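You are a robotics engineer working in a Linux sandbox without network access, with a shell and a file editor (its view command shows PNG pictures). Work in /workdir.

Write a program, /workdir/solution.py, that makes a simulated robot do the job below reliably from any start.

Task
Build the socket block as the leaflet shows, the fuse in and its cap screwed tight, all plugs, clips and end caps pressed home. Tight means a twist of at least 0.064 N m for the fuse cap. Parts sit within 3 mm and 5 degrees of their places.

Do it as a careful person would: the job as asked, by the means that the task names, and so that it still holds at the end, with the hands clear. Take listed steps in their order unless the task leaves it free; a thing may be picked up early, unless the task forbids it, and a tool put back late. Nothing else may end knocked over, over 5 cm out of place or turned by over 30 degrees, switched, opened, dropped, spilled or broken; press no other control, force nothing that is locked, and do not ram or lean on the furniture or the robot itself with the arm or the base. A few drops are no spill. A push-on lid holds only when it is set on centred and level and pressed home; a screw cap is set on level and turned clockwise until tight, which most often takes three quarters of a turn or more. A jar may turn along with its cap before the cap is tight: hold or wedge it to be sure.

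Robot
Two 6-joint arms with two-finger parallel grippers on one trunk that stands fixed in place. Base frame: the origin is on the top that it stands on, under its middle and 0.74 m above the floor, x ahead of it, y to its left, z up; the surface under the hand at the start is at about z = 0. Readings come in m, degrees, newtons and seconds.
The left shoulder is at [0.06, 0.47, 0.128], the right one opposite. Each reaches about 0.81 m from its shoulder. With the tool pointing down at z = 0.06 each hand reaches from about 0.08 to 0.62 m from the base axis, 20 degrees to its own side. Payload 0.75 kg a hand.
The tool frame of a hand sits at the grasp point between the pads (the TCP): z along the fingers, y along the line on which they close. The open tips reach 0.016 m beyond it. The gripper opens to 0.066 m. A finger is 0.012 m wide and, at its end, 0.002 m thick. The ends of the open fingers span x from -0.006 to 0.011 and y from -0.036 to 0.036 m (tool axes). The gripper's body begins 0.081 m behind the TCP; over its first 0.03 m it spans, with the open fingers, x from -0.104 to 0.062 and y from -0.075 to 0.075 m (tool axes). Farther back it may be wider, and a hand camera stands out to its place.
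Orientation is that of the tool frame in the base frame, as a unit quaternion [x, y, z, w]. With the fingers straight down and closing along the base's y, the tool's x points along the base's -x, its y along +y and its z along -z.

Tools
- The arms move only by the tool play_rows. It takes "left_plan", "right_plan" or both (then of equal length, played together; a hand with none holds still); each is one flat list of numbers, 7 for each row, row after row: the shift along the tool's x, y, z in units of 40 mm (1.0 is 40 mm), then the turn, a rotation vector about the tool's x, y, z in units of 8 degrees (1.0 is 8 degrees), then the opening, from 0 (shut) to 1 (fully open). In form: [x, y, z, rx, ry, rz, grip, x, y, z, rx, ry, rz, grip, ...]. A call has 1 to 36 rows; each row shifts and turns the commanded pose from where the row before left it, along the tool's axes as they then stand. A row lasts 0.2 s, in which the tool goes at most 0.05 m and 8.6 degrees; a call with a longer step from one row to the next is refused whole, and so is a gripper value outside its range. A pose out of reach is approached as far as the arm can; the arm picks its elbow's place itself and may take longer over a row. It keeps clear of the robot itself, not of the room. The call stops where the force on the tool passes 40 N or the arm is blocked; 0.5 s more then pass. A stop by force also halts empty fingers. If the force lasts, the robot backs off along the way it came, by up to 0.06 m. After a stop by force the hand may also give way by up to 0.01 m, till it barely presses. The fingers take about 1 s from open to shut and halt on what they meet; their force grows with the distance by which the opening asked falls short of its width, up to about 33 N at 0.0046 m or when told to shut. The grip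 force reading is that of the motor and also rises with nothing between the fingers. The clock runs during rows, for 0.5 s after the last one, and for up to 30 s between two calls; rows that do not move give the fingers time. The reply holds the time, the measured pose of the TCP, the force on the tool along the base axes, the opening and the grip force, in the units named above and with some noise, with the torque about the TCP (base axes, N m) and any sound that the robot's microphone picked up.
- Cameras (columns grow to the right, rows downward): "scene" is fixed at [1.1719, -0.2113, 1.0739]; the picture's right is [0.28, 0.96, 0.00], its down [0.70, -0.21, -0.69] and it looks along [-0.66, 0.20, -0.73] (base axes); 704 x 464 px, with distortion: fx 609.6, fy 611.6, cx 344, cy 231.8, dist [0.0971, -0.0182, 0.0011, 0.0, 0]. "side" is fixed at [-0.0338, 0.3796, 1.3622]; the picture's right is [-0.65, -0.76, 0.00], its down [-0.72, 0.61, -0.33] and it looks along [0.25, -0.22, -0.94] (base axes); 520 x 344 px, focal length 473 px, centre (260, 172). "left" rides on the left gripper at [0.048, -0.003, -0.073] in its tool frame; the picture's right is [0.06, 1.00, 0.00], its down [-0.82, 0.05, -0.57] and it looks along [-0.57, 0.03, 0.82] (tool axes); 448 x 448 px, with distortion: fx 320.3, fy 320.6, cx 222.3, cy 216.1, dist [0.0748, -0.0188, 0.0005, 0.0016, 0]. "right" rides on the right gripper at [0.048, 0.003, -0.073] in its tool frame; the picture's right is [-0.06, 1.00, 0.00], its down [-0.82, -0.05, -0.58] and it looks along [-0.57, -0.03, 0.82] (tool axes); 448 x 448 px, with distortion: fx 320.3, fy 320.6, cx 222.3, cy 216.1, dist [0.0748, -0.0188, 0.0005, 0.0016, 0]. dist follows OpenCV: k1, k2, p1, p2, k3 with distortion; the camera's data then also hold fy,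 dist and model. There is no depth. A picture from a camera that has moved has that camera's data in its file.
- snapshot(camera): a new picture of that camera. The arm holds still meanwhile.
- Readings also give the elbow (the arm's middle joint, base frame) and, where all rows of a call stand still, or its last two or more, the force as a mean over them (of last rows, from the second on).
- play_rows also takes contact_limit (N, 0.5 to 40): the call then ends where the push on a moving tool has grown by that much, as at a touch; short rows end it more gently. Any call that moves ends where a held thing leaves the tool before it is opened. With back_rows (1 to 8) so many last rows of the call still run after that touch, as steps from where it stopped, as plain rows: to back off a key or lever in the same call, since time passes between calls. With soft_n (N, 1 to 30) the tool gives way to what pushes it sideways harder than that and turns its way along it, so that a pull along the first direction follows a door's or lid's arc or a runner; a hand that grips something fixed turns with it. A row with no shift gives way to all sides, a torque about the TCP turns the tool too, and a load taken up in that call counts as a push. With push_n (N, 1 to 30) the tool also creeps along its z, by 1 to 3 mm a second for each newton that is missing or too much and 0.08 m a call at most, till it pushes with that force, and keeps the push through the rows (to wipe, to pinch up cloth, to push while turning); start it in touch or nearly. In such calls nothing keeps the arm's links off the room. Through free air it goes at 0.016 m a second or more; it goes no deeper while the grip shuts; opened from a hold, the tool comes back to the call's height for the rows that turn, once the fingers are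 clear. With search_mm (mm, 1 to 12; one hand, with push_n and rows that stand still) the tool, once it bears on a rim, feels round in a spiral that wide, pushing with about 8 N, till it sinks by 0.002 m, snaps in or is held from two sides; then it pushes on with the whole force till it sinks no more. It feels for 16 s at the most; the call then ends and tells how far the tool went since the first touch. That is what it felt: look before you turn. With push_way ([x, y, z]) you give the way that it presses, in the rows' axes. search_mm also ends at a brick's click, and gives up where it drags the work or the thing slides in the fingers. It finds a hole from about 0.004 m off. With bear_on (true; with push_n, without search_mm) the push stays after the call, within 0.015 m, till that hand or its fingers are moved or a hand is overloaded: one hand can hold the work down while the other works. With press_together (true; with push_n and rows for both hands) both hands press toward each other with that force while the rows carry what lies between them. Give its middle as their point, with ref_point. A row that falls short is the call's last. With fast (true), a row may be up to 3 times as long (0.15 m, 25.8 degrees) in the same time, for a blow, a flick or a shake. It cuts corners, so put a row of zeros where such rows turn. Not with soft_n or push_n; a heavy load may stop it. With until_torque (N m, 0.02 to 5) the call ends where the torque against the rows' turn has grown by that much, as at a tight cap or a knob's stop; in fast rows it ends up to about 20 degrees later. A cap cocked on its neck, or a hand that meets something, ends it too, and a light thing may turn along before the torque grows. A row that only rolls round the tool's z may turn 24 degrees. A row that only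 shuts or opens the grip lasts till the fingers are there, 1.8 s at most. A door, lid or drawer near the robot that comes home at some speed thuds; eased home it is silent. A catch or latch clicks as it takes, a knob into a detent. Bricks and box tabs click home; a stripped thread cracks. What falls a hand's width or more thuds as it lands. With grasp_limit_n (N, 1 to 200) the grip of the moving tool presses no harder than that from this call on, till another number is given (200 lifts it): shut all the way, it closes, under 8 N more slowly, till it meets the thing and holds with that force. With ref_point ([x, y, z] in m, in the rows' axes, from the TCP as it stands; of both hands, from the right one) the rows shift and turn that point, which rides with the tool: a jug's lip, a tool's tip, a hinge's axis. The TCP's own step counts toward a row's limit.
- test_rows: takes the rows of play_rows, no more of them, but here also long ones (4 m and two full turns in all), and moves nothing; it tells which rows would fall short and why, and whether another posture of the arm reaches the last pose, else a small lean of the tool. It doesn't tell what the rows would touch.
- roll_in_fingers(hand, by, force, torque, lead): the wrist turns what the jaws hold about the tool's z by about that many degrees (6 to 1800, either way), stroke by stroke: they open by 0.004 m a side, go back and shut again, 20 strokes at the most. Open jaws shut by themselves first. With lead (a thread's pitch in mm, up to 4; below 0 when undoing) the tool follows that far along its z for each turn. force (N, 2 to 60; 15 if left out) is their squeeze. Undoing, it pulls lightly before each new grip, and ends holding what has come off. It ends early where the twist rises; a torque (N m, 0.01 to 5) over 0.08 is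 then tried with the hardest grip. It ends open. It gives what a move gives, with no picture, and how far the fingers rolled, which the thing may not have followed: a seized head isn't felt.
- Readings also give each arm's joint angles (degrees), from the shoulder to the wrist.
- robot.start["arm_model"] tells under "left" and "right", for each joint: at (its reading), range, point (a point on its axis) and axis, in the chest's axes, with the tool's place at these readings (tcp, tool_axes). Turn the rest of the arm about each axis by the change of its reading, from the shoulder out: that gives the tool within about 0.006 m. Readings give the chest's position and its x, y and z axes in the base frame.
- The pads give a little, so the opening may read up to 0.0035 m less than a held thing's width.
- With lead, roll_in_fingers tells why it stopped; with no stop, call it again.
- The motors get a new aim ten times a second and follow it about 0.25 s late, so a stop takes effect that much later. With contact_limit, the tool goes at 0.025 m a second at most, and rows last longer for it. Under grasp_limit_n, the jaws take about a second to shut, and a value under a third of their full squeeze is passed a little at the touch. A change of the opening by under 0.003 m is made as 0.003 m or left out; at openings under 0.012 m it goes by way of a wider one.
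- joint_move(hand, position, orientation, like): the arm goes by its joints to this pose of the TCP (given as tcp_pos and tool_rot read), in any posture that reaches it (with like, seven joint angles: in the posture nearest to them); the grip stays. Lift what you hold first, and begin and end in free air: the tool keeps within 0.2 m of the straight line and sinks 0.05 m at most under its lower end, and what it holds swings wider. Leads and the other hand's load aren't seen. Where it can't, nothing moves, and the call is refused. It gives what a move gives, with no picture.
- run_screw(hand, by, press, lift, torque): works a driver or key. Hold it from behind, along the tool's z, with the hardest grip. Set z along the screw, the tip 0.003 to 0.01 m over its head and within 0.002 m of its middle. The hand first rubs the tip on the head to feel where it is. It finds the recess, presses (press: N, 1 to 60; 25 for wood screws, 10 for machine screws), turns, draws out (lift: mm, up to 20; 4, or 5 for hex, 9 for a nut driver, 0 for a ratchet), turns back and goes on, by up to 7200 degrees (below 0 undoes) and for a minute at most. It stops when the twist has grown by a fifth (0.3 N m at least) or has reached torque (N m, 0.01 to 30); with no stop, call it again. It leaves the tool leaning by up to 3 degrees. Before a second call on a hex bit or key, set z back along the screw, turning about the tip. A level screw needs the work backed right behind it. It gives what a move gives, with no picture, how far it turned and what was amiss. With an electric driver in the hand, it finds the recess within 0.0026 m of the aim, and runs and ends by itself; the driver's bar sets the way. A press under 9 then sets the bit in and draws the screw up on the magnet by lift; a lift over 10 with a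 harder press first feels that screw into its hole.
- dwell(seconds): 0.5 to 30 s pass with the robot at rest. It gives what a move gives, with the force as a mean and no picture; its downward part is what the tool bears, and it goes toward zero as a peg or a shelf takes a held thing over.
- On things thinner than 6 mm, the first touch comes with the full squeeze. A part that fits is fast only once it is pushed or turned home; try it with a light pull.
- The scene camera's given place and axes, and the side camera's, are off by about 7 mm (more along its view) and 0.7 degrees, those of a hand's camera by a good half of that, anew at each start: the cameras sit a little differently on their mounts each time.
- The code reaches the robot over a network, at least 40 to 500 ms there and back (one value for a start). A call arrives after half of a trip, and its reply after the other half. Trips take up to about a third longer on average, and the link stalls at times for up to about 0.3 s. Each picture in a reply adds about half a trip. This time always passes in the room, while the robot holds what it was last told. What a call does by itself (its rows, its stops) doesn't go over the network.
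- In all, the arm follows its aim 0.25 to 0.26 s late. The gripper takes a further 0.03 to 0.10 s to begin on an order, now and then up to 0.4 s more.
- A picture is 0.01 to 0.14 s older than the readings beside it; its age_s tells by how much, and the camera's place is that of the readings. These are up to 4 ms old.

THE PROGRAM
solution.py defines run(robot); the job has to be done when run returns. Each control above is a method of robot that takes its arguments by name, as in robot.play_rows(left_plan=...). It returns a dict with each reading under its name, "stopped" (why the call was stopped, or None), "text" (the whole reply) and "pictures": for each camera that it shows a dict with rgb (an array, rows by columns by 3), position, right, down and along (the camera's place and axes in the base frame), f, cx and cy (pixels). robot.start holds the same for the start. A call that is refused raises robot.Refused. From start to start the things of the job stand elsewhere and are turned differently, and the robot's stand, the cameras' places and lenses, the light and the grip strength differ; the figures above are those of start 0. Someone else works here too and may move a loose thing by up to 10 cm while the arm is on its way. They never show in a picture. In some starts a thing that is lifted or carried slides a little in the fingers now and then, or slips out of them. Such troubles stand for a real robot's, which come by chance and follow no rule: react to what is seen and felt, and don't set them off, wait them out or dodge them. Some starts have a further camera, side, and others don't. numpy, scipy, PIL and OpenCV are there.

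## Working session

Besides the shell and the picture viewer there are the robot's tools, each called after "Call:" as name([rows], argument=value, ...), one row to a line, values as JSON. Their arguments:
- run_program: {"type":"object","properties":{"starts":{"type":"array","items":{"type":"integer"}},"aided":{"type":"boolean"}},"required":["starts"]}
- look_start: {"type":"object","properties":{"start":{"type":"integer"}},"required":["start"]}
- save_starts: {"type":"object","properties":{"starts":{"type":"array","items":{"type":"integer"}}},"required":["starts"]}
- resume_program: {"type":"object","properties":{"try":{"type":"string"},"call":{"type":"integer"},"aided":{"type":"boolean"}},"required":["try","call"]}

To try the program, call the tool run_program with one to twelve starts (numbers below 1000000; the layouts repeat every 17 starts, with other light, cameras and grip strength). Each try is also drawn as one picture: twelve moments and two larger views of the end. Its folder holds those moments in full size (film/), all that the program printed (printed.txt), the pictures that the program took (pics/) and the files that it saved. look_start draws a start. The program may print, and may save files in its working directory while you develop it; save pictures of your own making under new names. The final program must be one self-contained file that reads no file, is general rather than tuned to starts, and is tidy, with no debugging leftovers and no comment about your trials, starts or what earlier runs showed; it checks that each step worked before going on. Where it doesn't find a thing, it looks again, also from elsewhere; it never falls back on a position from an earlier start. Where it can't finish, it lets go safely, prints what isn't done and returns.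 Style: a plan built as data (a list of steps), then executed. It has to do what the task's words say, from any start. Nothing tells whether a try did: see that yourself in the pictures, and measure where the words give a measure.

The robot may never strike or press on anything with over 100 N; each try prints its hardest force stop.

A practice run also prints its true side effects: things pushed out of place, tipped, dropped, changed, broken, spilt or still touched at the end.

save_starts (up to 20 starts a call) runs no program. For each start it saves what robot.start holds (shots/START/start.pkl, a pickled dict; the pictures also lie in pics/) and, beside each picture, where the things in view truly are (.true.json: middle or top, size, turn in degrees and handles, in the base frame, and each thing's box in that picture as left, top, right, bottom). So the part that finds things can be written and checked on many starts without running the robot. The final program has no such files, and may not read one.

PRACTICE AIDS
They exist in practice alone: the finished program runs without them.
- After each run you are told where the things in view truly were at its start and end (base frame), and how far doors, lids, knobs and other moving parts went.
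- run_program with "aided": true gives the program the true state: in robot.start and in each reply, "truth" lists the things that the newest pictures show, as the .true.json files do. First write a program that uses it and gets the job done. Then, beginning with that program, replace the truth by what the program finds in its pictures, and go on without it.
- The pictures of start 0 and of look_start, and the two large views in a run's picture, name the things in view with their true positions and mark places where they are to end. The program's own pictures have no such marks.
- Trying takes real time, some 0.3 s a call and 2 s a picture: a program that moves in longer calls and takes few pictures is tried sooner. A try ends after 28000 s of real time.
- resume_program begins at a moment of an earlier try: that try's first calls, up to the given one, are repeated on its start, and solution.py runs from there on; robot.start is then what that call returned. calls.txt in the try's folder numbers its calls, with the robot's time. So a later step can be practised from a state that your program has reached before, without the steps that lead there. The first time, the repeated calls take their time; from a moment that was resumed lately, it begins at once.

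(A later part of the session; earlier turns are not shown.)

View /workdir/tmp/a.png

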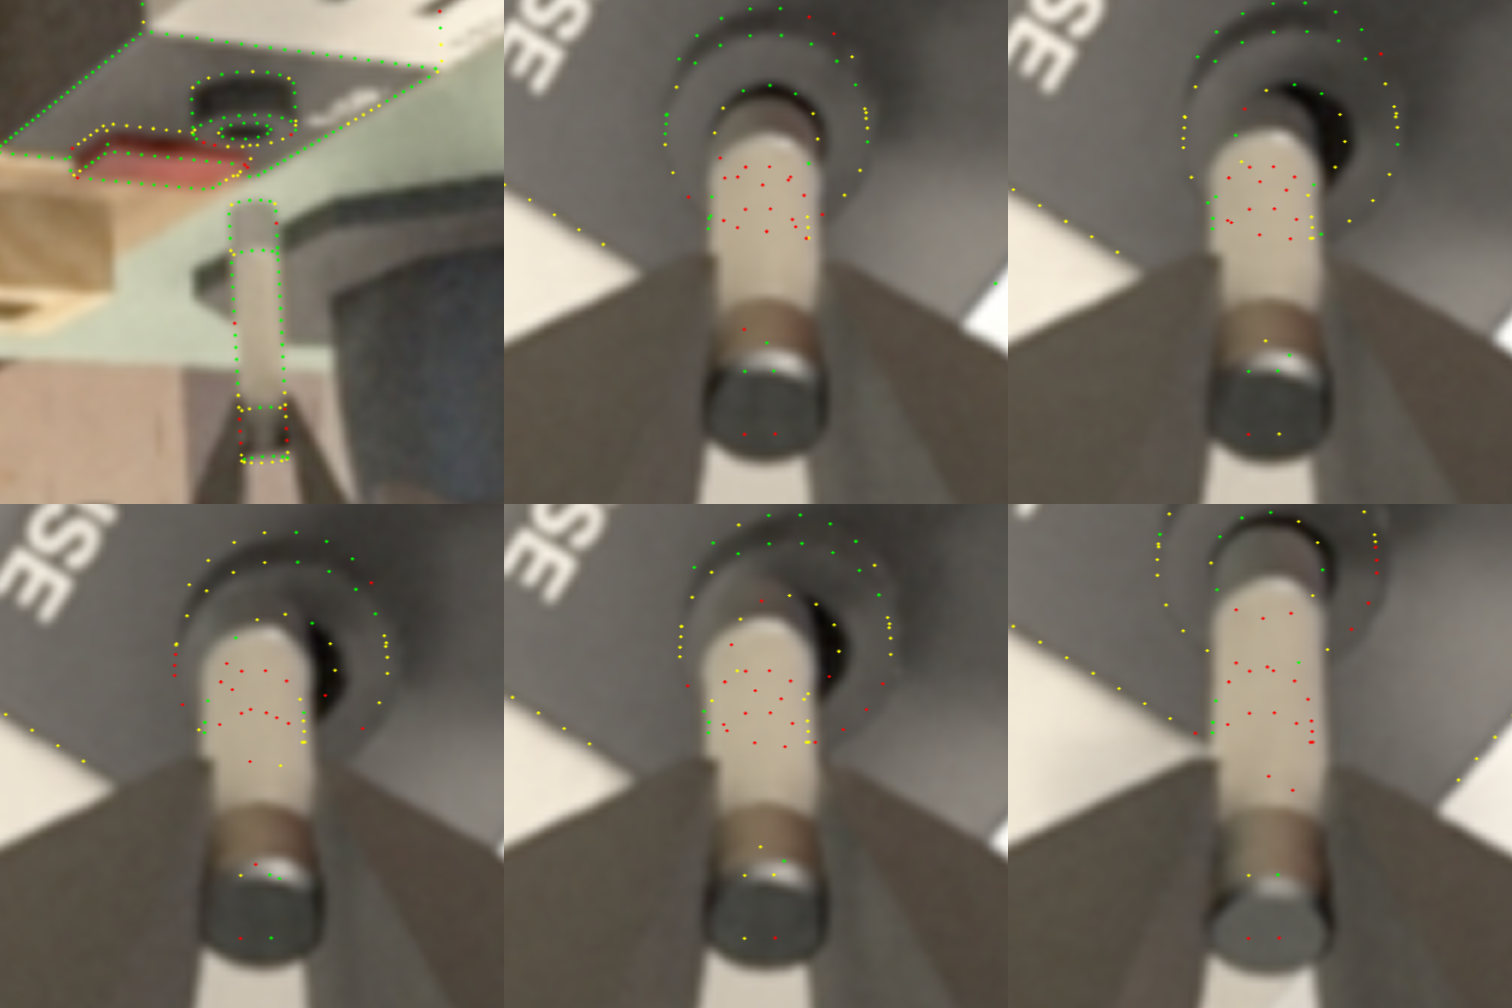

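```bash
cd /workdir && export OMP_NUM_THREADS=1 && python3 tmp/final.py && wc -l src/*.py && ls runs | tail -5 && df -h . | tail -1
```

```text
unused globals set()
unused methods set()
unread attributes set()
undefined set()
2882 lines; longest 140 ; over 140: 0
   180 src/a_geom.py
   159 src/b_shape.py
   204 src/c_models.py
   231 src/d_view.py
   112 src/e_calib.py
   235 src/f_arm.py
   400 src/g_find.py
   247 src/h_cell.py
   260 src/i_grasp.py
   331 src/j_hands.py
   565 src/k_job.py
  2924 total
031_start56
031_start57
031_start58
031_start59
031_start60
/dev/vda        252G  8.7G   73G  11% /
```

```bash
cd /workdir && cat src/k_job.py
```

```text
# ---------------------------------------------------------------- the job

NEEDS = {"press": Needs(8, 58), "slide": Needs(25, 52), "drop": Needs(45, 30), "screw": Needs(4, 40)}


class Step(collections.namedtuple("Step", "action part carrier place aside clear", defaults=(None, None, 0.0, 12.0))):
    """One step: place is the part's final pose in its carrier's frame; it comes from clear above, and from aside along the rail."""

    @property
    def key(self):
        return self.part, self.place[1, 3]


def seat(x, y, z, yaw):
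    return shift(x, y, z) @ turn(EZ, yaw)


MODULES = ("switch module", "white outlet", "grey outlet", "red outlet", "charger module", "data module")
PLAN = [
    Step("find", "kit"),
    Step("press", "end cap", "rail", seat(0, 160.3, 33.9, 90), 2.5, 14),
    *(Step("slide", name, "rail", seat(0, 125 - 50 * k, 38, -90)) for k, name in enumerate(MODULES)),
    Step("press", "end cap", "rail", seat(0, -160.3, 33.9, 90), -2.5, 14),
    Step("drop", "fuse", "switch module", FUSE_SEATED),
    Step("screw", "fuse cap", "switch module", seat(10.2, 0, 30, 0)),
    Step("press", "clip", "rail", seat(47, 75, 27.9, 90)),
    Step("press", "clip", "rail", seat(47, -75, 27.9, 90)),
    Step("press", "outlet tester", "white outlet", seat(0, 0, 41, 90)),
    Step("press", "plug timer", "grey outlet", seat(0, 0, 37.1, 90)),
    Step("press", "phone charger", "red outlet", seat(0, 0, 38.8, 90)),
    Step("press", "purple stick", "charger module", seat(-12, 0, 40.3, 90)),
    Step("press", "pink stick", "charger module", seat(12, 0, 37.4, 90)),
    Step("press", "teal stick", "data module", seat(-12, 0, 39.5, 90)),
    Step("press", "white stick", "data module", seat(12, 0, 43.5, 90)),
]
# The parts, in the order in which they are easiest to tell from one another.
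KIT = ("red outlet", "charger module", "data module", "outlet tester", "switch module", "white outlet", "grey outlet", "plug timer",
       "end cap", "end cap", "phone charger", "teal stick", "pink stick", "purple stick", "white stick", "clip", "clip", "fuse cap", "fuse")
TRACK, MOUTH = seat(0, 0, 38, -90), -175.1
# A module's way into the mouth of the rail: its share of the first offset aside, its depth, and its share of the first turn.
WAY_IN = ((1, 2, 1), (-0.8, 3.5, 1), (-0.8, 6, 0.45), (-0.4, 10, 0), (0, 14, 0))
ON_TRACK, IN_SEAT = spread(1.0, 2.0, 0.3, 0.3, 0.3, 1.2), spread(1.5, 1.5, 2.5, 2, 2, 2)
MISSES = np.stack(np.meshgrid(np.arange(-4, 4.1, 0.2), np.arange(-4, 4.1, 0.2), indexing="ij"), -1)
CAP_GRASP = pose(DOWN, (0, 0, 14.2)) @ shift(x=-1.5)
# The twist in N m that the wrist must read for the cap to count as tight, the joint's own friction included.
TIGHT = 0.135
WIGGLE = np.array([(0, 0, 0, 1.5 * np.cos(a), 0.6 * np.sin(a), 1.5 * np.sin(a)) for a in np.arange(8) * np.pi / 2] + [np.zeros(6)])


def alike(kind, T):
    """The poses that are the same as T to this kind of part."""
    return [T @ turn(EZ, spin) @ pose(S) for S in kind.same for spin in (range(0, 360, 30) if kind.is_round else (0,))]


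def nearest(kind, T, other):
    """The pose that is the same as T to this kind of part, and turned most like another."""
    T = min(alike(kind, T), key=lambda A: norm(gap(A, other)[3:]))
    return T @ turn(EZ, heading((inv(T) @ other)[:3, 0])) if kind.is_round else T


class Job(Hands):
    """The steps of the leaflet. Each action looks how far its step has got, and does what is left."""

    def __init__(self, robot):
        super().__init__(robot)
        self.parts = [Part(name) for name in KIT]
        self.named("fuse").T = FUSE_STORED
        self.chosen, self.pops, self.unheard = {}, 0, 0

    def named(self, name):
        return next((part for part in self.parts if part.name == name), None)

    def home(self, step):
        return (self.rail if step.carrier == "rail" else self.named(step.carrier).T) @ step.place

    def choose(self, step):
        """The part for a step: of the loose ones of its kind, the one that is easiest to bring."""
        if step.key not in self.chosen:
            parts = [part for part in self.parts if part.name == step.part and part not in self.chosen.values()]
            goals = alike(parts[0].kind, self.home(step))
            costs = [1e3 if part.T is None or len(parts) == 1 else Planner(self, part, goals, NEEDS[step.action]).plan()[0]
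                     for part in parts]
            part = self.chosen[step.key] = parts[int(np.argmin(costs))]
            part.carrier, part.place = self.named(step.carrier), step.place
        return self.chosen[step.key]

    def error(self, step):
        """How far a step's part is from its home: across, in height, and in turn; and the whole step to it."""
        part = self.choose(step)
        error = gap(part.T, nearest(part.kind, self.home(step), part.T))
        return norm(error[:2]), error[2], norm(error[3:]), error

    def is_in(self, step, P):
        """Whether the tip of the step's part is in its slot with the part at this pose."""
        kind = KINDS[step.part]
        tip, home = (0, 0, -kind.half[2] - kind.tip * (not kind.is_round)), nearest(kind, self.home(step), P)
        error = apply(P, tip) - apply(home, tip)
        return norm(error[:2]) < 5.5 - 2 * kind.is_round and -4 < error[2] < 0.72 * kind.tip and norm(gap(P, home)[3:]) < 25

    def recall(self, step):
        """The step's part; one that was lost is searched for, and may turn out to be in its place."""
        part = self.choose(step)
        if part.T is None and self.holder(part) is None:
            self.observe(part)
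            _, height, turned, error = self.error(step)
            if part.kind.stands:
                part.placed = abs(error[0]) < 3.5 and abs(height) < 3 and turned < 8 and MOUTH < part.T[1, 3] < 135
            else:
                part.placed = self.is_in(step, part.T)
        return part

    def refit(self, part, views):
        """Fits a part that sits in the block to pictures; returns whether they show it."""
        foot = shift(z=-part.kind.half[2])
        if part.kind.stands:
            y = (part.place if part.fast else inv(self.rail) @ part.T)[1, 3]
            cov, starts = ON_TRACK, [self.rail @ shift(y=y + dy) @ TRACK for dy in ((0, -1.5, 1.5) if part.fast else (0, -3.5, 3.5, -7, 7))]
        else:
            cov, starts = IN_SEAT, [shift(0, y, z) @ part.T for y, z in ((0, 0), (0, 4), (0, -4), (3, 0), (-3, 0))]
        evidences, blockers = self.evidence(part, views)

        def best(poses):
            return max((Sighting(part.kind, T, evidences, blockers, (6, 4, 3, 2), cov).node for T in poses),
                       key=lambda node: node.support - node.expected * (0.4 + 0.008 * norm(gap(node.T, starts[0])[:3])))

        found = best(starts)
        if found.share < 0.8 and not part.kind.stands:
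            leaning = best([part.T @ foot @ turn(axis, lean) @ inv(foot) for axis in (EX, EY) for lean in (-18, -9, 9, 18)])
            found = leaning if leaning.share > found.share + 0.1 else found
        log("measure", part.name, gap(found.T, part.T), f"edges {found.share:.2f}/{found.expected:.0f}", "at", (inv(self.rail) @ found.T)[:3, 3], f"{heading(found.T[:3, 0]):.1f}", "rail", gap(self.rail, np.eye(4))[[0, 1, 5]])
        shots("measure", views, [(part.kind.shape, found.T)])
        if found.share < 0.62 or part.fast and norm(gap(found.T @ foot, starts[0] @ foot)[:2]) > 4:
            return False
        change = found.T @ inv(part.T)
        for other in self.resting():
            if other is part or other.placed and other.carrier is part:
                other.T = change @ other.T
        return True

    def measure(self, part):
        """Looks at a part that sits in the block, from more sides if need be; returns whether it is there."""
        point = part.T[:3, 3]
        for views in self.circle(point, 190, (-50, 50, 0, 110, -150)):
            rays = [view.pose[:3, 3] - point for view in views]
            if max(angle_between(a, b) for a in rays for b in rays) > 18 and self.refit(part, views):
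                return True
        return False

    def check(self, step):
        """Measures how far a placed part is from its home; raises if it is neither seen there nor known to be fast."""
        part = self.choose(step)
        if not self.measure(part) and not part.fast:
            part.lose(part.T)
            raise Trouble(f"the {part.name} is not in its place")
        log("RESULT", part.name, part.fast, self.error(step)[3])
        return self.error(step)

    def find(self, _):
        """Surveys the table until the whole kit is found; what stays hidden is sought again when its turn comes."""
        for _ in range(3):
            missing = [part for part in self.parts if part.T is None]
            if missing:
                self.find_all(missing, self.survey())
            log("missing", [part.name for part in self.parts if part.T is None])

    def aim(self, step):
        """Brings a part over its home and measures it there with both cameras; returns the arm and the part's goal."""
        part = self.choose(step)
        if part.carrier and self.holder(part) is None:
            self.measure(part.carrier)
        for _ in range(3):
            arm, goal = self.fetch(part, alike(part.kind, self.home(step)), NEEDS[step.action])
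            self.carry(arm, shift(z=part.kind.tip + step.clear) @ goal)
            views = self.watch(arm)
            self.inspect(arm, views, exact=True)
            if part.carrier:
                self.refit(part.carrier, views)
            goal = nearest(part.kind, self.home(step), arm.load)
            if norm(gap(goal, arm.load)[3:]) < 25 and not np.isnan(arm.solve(goal @ part.grasp)).any():
                return arm, goal
        raise Trouble(f"the {part.name} does not come to lie right in a hand")

    def enter(self, arm, T, forces, aside=0.0):
        """Feels for the opening over the tool's pose T, and raises if there is none; the part comes down from aside."""
        chance, part, snaps = np.exp(-0.5 * (MISSES ** 2).sum(-1) / 0.8 ** 2), arm.held, arm.sounds["snap"]
        depth = part.kind.tip
        arm.follow(arm.line(shift(0, aside, gap(arm.tool, T)[2]) @ T, 10))
        arm.follow(arm.line(shift(0, aside, depth + 3) @ T, 10))
        for _ in range(10):
            best = np.unravel_index(cv2.GaussianBlur(chance, (0, 0), 3).argmax(), chance.shape)
            rim = shift(*MISSES[best], depth) @ T
            if not arm.settle(shift(z=1.8) @ rim, 0.4, 6, (1, 1, 3)):
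                break
            log("  hover", MISSES[best], gap(arm.tool, shift(z=depth) @ T))
            for k, force in enumerate(forces):
                arm.follow([arm.solve(shift(z=min(gap(arm.tool, rim)[2], 0.5) - 1.5) @ rim)], force=-force * EZ)
                error = gap(arm.tool, shift(z=depth) @ T)
                log("  feel", force, error, arm.reply[arm.hand + "_ft_force"])
                if error[2] < -max(2.8, 0.3 * depth * (not part.kind.is_round)) or arm.sounds["snap"] > snaps:
                    return
                if k >= 3 and error[2] > -1.5:
                    break
            chance *= 1 - 0.85 * np.exp(-0.5 * ((MISSES - error[:2]) ** 2).sum(-1) / 0.6 ** 2)
            arm.follow(arm.line(shift(z=2.5 - error[2]) @ arm.tool), force=np.zeros(3))
            self.check_grasp(arm)
        part.leads *= 0.3
        raise Trouble(f"the {part.name} finds no way into its place")

    def push(self, arm, T, heard, limit=34):
        """Presses straight down to the tool's pose T, harder wherever it sticks, until a snap adds to the sounds heard."""
        T, force, relief = pose(T, (*arm.tool[:2, 3], T[2, 3])), 10.0, np.zeros(3)
        for _ in range(18):
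            before = gap(arm.tool, T)
            drift = before[:3] * (1, 1, 0)
            if (arm.sounds - heard)["snap"] or force > limit or before[2] < -3 or norm(drift) > 3.2:
                break
            q = arm.solve(shift(z=before[2]) @ T)
            back = -3 * unit(drift) * max(norm(drift) - 0.5, 0)
            if arm.bear_down(q + WIGGLE if force > 23 else [q], back + relief - force * EZ):
                break
            felt = self.calibration.base[:3, :3] @ arm.reply[arm.hand + "_ft_force"]
            log("  push", round(force), gap(arm.tool, T), felt, relief[:2], f"bend {q[2]:.0f}")
            relief += 0.6 * felt * (1, 1, 0) * (norm(felt) > 29) * np.clip(1 - 6 / norm(felt[:2]), 0, 1)
            force += 3.3 * (before[2] - gap(arm.tool, T)[2] < 2)
        arm.follow([arm.q], force=-5 * EZ)

    def tamp(self, step, limit):
        """Presses on a part that stands in its place with the shut fingertips."""
        part = self.choose(step)
        top = part.T[:3, 3] + part.kind.shape.hi[:, 2].max() * EZ
        yaws, leans = np.array(list(itertools.product(range(0, 360, 15), (0, 15, -15)))).T
        tools = np.array([pose(R, top) for R in spins(2, yaws) @ spins(1, leans) @ DOWN]) @ shift(-PAD_MIDDLE, 0, -TIP)
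        ends = shift(z=-max(self.error(step)[1], 0)) @ tools
        room = room_of(ends, np.zeros(len(ends)), 0.0, self.obstacles(but=[part]))
        q = np.array([arm.solve(shift(z=20) @ tools) for arm in self.arms])
        cost = posture_cost(q) + strain(q, NEEDS["press"]) + np.abs(leans) / 6 + np.where(room > 0.5, 0.5 * np.maximum(6 - room, 0), np.inf)
        if not np.isfinite(cost.min()):
            raise Trouble(f"no hand can press the {part.name} home")
        a, k = np.unravel_index(cost.argmin(), cost.shape)
        arm = self.arms[a]
        self.park(arm.partner)
        arm.grip(0)
        self.travel(arm, q[a, k], 2)
        self.glance(arm)
        heard = arm.sounds.copy()
        arm.follow(arm.line(shift(z=3) @ tools[k]))
        arm.settle(shift(z=2) @ tools[k], 0.5, 5, (1, 1, 3))
        arm.follow(arm.line(shift(z=-0.5) @ tools[k]), force=-3 * EZ)
        log("tamp", part.name, arm.hand, gap(arm.tool, tools[k]))
        self.push(arm, ends[k], heard, limit)
        self.withdraw(arm)

    def press_again(self, step, limit):
        """Takes hold of a part that stands in its place, sets it upright and presses it."""
        part = self.choose(step)
        goal = nearest(part.kind, self.home(step), part.T)
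        arm = self.retake(part, goal, NEEDS["press"])
        heard, error = arm.sounds.copy(), gap(arm.load, goal)
        if norm(error[3:]) > 4:
            arm.follow(arm.line(shift(z=error[2]) @ goal @ part.grasp), force=-3 * EZ)
        self.push(arm, goal @ part.grasp, heard, limit)
        log("pressed again", part.name, error, gap(arm.load, goal))
        self.release(arm)

    def insert(self, step):
        """Presses a part into its slot and lets go, as a pull would lift the light rail; raises if it is seen outside."""
        arm, goal = self.aim(step)
        part, heard = arm.held, arm.sounds.copy()
        self.enter(arm, goal @ part.grasp, (0, 2, 4, 7, 10, 13), step.aside)
        self.push(arm, goal @ part.grasp, heard)
        log("pressed", part.name, dict(arm.sounds - heard), gap(arm.load, goal))
        if not (arm.sounds - heard)["snap"]:
            self.inspect(arm, [self.glance(a) for a in (arm, arm.partner) if not a.parked], exact=True)
            log("seen", gap(arm.load, nearest(part.kind, self.home(step), arm.load)))
            if not self.is_in(step, arm.load):
                raise Trouble(f"the {part.name} does not go in")
        part.placed, part.retries = True, 0
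        self.release(arm)
        part.fast = (arm.sounds - heard)["snap"] > (arm.sounds - heard)["pop"]

    def press(self, step):
        """A part is home when it was heard to snap in, or has stood a second push, and is seen upright and down."""
        part, ear = self.recall(step), self.arms[0]
        if not part.placed:
            self.insert(step)
        while part.placed:
            across, height, turned, _ = self.check(step)
            if part.carrier and across > 2 and self.measure(part.carrier):
                _, height, turned, _ = self.check(step)
            slack = min(part.retries, 2)
            if turned < 6 + slack and (height < 2.2 + slack if part.fast else height < 1.6 and slack):
                part.fast = True
                return
            if part.retries >= 4 or not (part.fast or self.is_in(step, part.T)):
                part.placed = part.fast
                break
            part.retries, snaps = part.retries + 1, ear.snaps
            remedy = self.press_again if part.retries % 2 or turned > 6 else self.tamp
            remedy(step, 21 if height < 1.6 else 34)
            part.fast = ear.snaps > snaps or part.fast and ear.snaps == snaps
        raise Trouble(f"the {part.name} does not go home")

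    def drop(self, step):
        part = self.recall(step)
        if not part.placed:
            arm, goal = self.aim(step)
            T = goal @ part.grasp
            self.enter(arm, T, (0, 1, 2, 3, 3, 3))
            for height, force in itertools.product((12, 0), (1, 2, 3, None)):
                error = gap(arm.tool, shift(z=height) @ T)
                log("  sink", force, error)
                if norm(error[:2]) > 2.5 or force is None and error[2] > 2.5:
                    raise Trouble(f"the {part.name} does not go in")
                if force and error[2] > 2:
                    arm.follow(arm.line(shift(z=height) @ T, 4), force=-force * EZ)
            part.placed = True
            self.release(arm)
            part.T = goal
        self.measure(part.carrier)
        across, height, _, _ = self.check(step)
        if across > 3 or abs(height) > 3:
            part.lose(part.T)
            raise Trouble(f"the {part.name} is not down in its holder")
        part.fast = True

    def orbit(self, arm, home, degrees, force=None):
        """Turns the tool clockwise round the cap's axis; returns the twist that the wrist is left with, in N m."""
        part = arm.held
        P = shift(z=max(arm.load[2, 3] - home[2, 3] - 0.5 * (force is not None), -0.5)) @ nearest(part.kind, home, arm.load)
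        tools = [P @ turn(EZ, -a) @ part.grasp for a in np.linspace(0, degrees, int(abs(degrees) / 7) + 2)[1:]]
        if arm.follow(self.calibration.solve(arm, np.array(tools)), 2, force):
            raise Trouble(f"the {arm.hand} hand met something")
        return -arm.reading[:3, 2] @ arm.reply[arm.hand + "_moment"]

    def stroke(self, arm, home, way):
        """Turns the cap as far as the wrist rolls, clockwise if way is 1, and grips it anew; returns whether it was tight."""
        part, taut = arm.held, [False]
        while way * arm.q[5] < 135 + 25 * taut[-1]:
            degrees = way * (6 if taut[-1] else 20)
            twist = self.orbit(arm, home, degrees, -2 * EZ)
            log("  twist", round(twist, 2), gap(arm.load, home)[:3])
            part.turned += degrees
            taut.append(way > 0 and twist > TIGHT)
            if sum(taut[-4:]) >= 3:
                return True
        arm.relax()
        P = shift(z=np.clip(arm.load[2, 3] - home[2, 3], 0, 3)) @ nearest(part.kind, home, arm.tool @ inv(CAP_GRASP))
        arm.grip(arm.width + 9)
        part.grasp = CAP_GRASP
        arm.follow(arm.line(P @ CAP_GRASP))
        self.orbit(arm, home, -150 * way - arm.q[5])
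        P = pose(nearest(part.kind, home, arm.load), P[:3, 3])
        arm.settle(P @ CAP_GRASP, 0.6)
        arm.grip(0)
        part.grasp = pinched(part.kind, inv(P) @ arm.tool)
        return False

    def set_on(self, step):
        """Sets the cap level on its neck; returns the arm that holds it."""
        arm, goal = self.aim(step)
        T = goal @ arm.held.grasp
        arm.follow(arm.line(shift(z=9) @ T, 5))
        arm.settle(shift(z=7) @ T, 0.4, 8, (1, 1, 3))
        for force in (0, 2, 4):
            arm.follow(arm.line(T, 3), force=-force * EZ)
        log("set on", gap(arm.load, goal))
        if gap(arm.load, goal)[2] > 6:
            arm.held.leads *= 0.3
            raise Trouble(f"the {arm.held.name} does not go on its neck")
        arm.held.placed, arm.held.turned = True, 0
        return arm

    def screw(self, step):
        part = self.recall(step)
        if part.placed:
            self.check(step)
        arm = self.retake(part, part.T, NEEDS["screw"]) if part.placed else self.set_on(step)
        try:
            tight = any(self.stroke(arm, self.home(step), 1) for _ in range(8))
        except Slip:
            part.T, part.placed = shift(z=1) @ self.home(step), True
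            raise
        if not tight or part.turned < 270:
            for _ in range(2 if tight else 5):
                self.stroke(arm, self.home(step), -1)
            part.placed = False
            raise Trouble(f"the {part.name} does not take its thread")
        arm.relax()
        self.release(arm)
        part.T, part.fast, part.retries = self.home(step), True, part.retries + 1
        self.measure(part.carrier)
        across, height, _, _ = self.check(step)
        if max(across - 0.8, height) > 1.2 + part.retries:
            raise Trouble(f"the {part.name} is not down on its neck")

    def retake(self, part, goal, needs, later=None):
        """Takes a part that sits in the block in a grasp that serves up to the goal; returns the arm."""
        cost, arm, grasp = Holds(self, part, grasps_of(part.kind), [goal], needs, later).direct()
        log("direct", cost, arm.hand)
        if not np.isfinite(cost):
            raise Trouble(f"no hand can take hold of the {part.name}")
        self.take(arm, part, grasp)
        return arm

    def along(self, arm):
        """Where the module in the hand is, across the rail and along it."""
        return (inv(self.rail) @ arm.load)[:2, 3]

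    def on_rail(self, arm, x, y, z=-0.5, yaw=0.0):
        """The tool's pose for the module in the hand to be there, turned about the middle of its front."""
        front = arm.held.kind.half[0]
        return self.rail @ shift(x, y + front, z) @ turn(EZ, yaw) @ shift(y=-front) @ TRACK @ arm.held.grasp

    def advance(self, arm, x, y, force, yaw=0.0):
        """Slides the module in the hand over the floor of the rail; returns by how much it lags."""
        way = np.sign(y - self.along(arm)[1])
        stopped = arm.follow(arm.line(self.on_rail(arm, x, y, yaw=yaw), 7), 1, way * force * EY - 1.5 * EZ)
        log("  slide to", round(y, 1), round(x, 1), force, gap(arm.tool, self.on_rail(arm, x, y, 0, yaw)), arm.reply[arm.hand + "_ft_force"])
        if stopped or gap(arm.tool, self.on_rail(arm, x, y, 0))[2] > 4:
            raise Trouble(f"the {arm.held.name} is jammed")
        return way * (y - self.along(arm)[1])

    def regrasp(self, arm):
        """Lets the module lie down flat on the pad, and takes it anew, with the fingertips well above the rail's lips."""
        part = arm.held
        arm.relax()
        arm.grip(arm.width + 6)
        rise = LIPS + 9.5 - min(solid.lo[2] for solid in arm.solids())
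        if rise > 1.5:
            arm.follow(arm.line(shift(z=rise) @ arm.tool))
        level = self.rail @ shift(*self.along(arm)) @ turn(EZ, heading((inv(self.rail) @ arm.load)[:3, 1])) @ TRACK
        evidences, blockers = self.evidence(part, [self.glance(arm)])
        found = max((Sighting(part.kind, shift(x, y) @ level, evidences, blockers, (8, 5, 3, 2), spread(2, 2, 0.1, 0.1, 0.1, 2))
                     for x, y in ((0, 0), (2, 0), (-2, 0), (0, 2), (0, -2))), key=lambda sighting: sighting.merit)
        arm.grip(0)
        log("regrasp", found, gap(inv(pinched(part.kind, inv(found.T) @ arm.tool)), inv(part.grasp)), f"width {arm.width:.1f}", "rail", gap(self.rail, np.eye(4))[[0, 1, 5]], f"bend {arm.q[2]:.0f}")
        part.grasp = pinched(part.kind, inv(found.T) @ arm.tool)

    def thread(self, arm):
        """Leads the module under the rail's lips with one corner first, draws it against that side and turns it straight."""
        part = arm.held
        for side in (-1, 1, -1, 1):
            x, yaw = -4 * side, 7 * side
            if self.along(arm)[1] > MOUTH - 4:
                self.advance(arm, self.along(arm)[0], MOUTH - 5, 0.5)
            arm.follow(arm.line(self.on_rail(arm, x, MOUTH - 7, 2, yaw)))
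            arm.settle(self.on_rail(arm, x, MOUTH - 6, 1.5, yaw), 0.6, 4, (1, 2, 2))
            for force in (0.5, 2, 3):
                if gap(arm.tool, self.on_rail(arm, x, MOUTH, 0))[2] > 0.3:
                    arm.follow(arm.line(self.on_rail(arm, x, MOUTH - 5, -1, yaw)), force=-force * EZ)
            log("  on pad", round(x, 1), gap(arm.tool, self.on_rail(arm, x, MOUTH, 0, yaw)))
            if all(self.advance(arm, across * x, MOUTH + along, 0.5, turned * yaw) < 5.2 for across, along, turned in WAY_IN):
                return
        self.advance(arm, self.along(arm)[0], MOUTH - 8, 0.5)
        part.placed = False
        self.release(arm)
        raise Trouble(f"the {part.name} does not go under the rail's lips")

    def shove(self, arm, end):
        """Slides the module in the hand along the rail, as far towards the end as the arm goes with ease, and lets it go."""
        stops = np.linspace(self.along(arm)[1], end, 60)
        tools = np.array([self.on_rail(arm, 0, y) for y in stops])
        bends = np.nan_to_num(arm.solve(np.array([tools, tools @ shift(z=-30)]))[..., 2]).min(0)
        end = end if bends.min() > min(28, bends[0] - 2) else stops[np.cumsum(bends < min(34, bends[0] - 1)) == 0][-1]
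        force = 1.0
        while force < 4.3 and self.along(arm)[1] < end - 0.8:
            here = self.along(arm)[1]
            lag = self.advance(arm, 0, min(end, here + (12 if here < MOUTH + 35 else 25)), force)
            if lag > 8:
                break
            force += 0.7 * (lag > 3.5 or end - here < 4.5)
        arm.relax()
        self.release(arm)

    def slide(self, step):
        part, end = self.recall(step), step.place[1, 3] + 1
        for _ in range(6):
            if part.placed:
                lag = 1 - self.check(step)[3][1]
                if lag < 1.7:
                    part.fast = True
                    return
                arm = self.retake(part, shift(y=min(lag, 60)) @ part.T, NEEDS["slide"], self.home(step))
            else:
                arm, entry = self.fetch(part, [self.rail @ shift(y=MOUTH - 9) @ TRACK], NEEDS["slide"], self.home(step))
                self.lower(arm, entry)
                part.placed = True
                self.regrasp(arm)
            if self.along(arm)[1] < MOUTH + 5:
                self.thread(arm)
            self.shove(arm, end)
        raise Trouble(f"the {part.name} does not slide home")

    def recover(self):
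        """Lifts the hands clear after a step went wrong; what is in its place is let go first."""
        for arm in sorted(self.arms, key=lambda a: -a.tool[2, 3]):
            if arm.held is not None and arm.held.placed:
                self.release(arm)
            elif not arm.parked and arm.tool[2, 3] < 130:
                arm.follow(arm.line(shift(z=30) @ arm.tool, 6), force=np.zeros(3))

    def perform(self, step):
        """Tries a step until it is done; returns what stands in its way if it cannot be."""
        failures, trouble = 0, None
        for _ in range(20):
            try:
                if trouble:
                    self.recover()
                for arm in self.arms:
                    if arm.held is not None and failures in (3, 5):
                        self.set_aside(arm)
                getattr(self, step.action)(step)
                return None
            except Exception as caught:
                log("TROUBLE", repr(caught), "" if isinstance(caught, Trouble) else __import__("traceback").format_exc())
                trouble = caught
                failures += not isinstance(caught, Slip)
            if failures == 8:
                break
        return trouble

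    def mend(self, done):
        """After a pop that no snap has followed, looks the pressed parts over, and then presses them again one by one."""
        ear, pressed = self.arms[0], [step for step in done[::-1] if step.action == "press"]
        popped, self.pops = ear.sounds["pop"] > self.pops, ear.sounds["pop"]
        suspects = sorted(pressed, key=lambda step: step is not done[-1] and step.part != "end cap")
        for trusted, step in itertools.product((True, False), suspects):
            if popped and ear.snaps + self.unheard < len(pressed):
                log("MEND", step.part, trusted, dict(ear.sounds))
                part = self.choose(step)
                part.fast, part.retries = trusted, 0
                trouble = self.perform(step)
                if trouble:
                    return trouble
        self.unheard = len(pressed) - ear.snaps
        return None

    def clear(self):
        """Leaves what the hands hold on the table, and takes them away from the block."""
            self.recover()
        for arm in self.arms:
            if arm.held is not None:
                    self.set_aside(arm)
        for arm in self.arms:
                self.park(arm)


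def run(robot):
    job = Job(robot)
    for k, step in enumerate(PLAN):
        log("=== step", k - 1, step.part, "t", job.arms[0].reply["time"])
        trouble = job.perform(step) or job.mend(PLAN[:k + 1])
        log("saved", save(job, f"s{k - 1}"), dict(job.arms[0].sounds))
        if trouble:
            log("FAILED", step.part, trouble)
            job.clear()
            print(f"Stopped because {trouble}. Not done:", ", ".join(f"{left.action} {left.part}" for left in PLAN[k:]))
            return
    job.clear()
    print("The socket block is built.")
```

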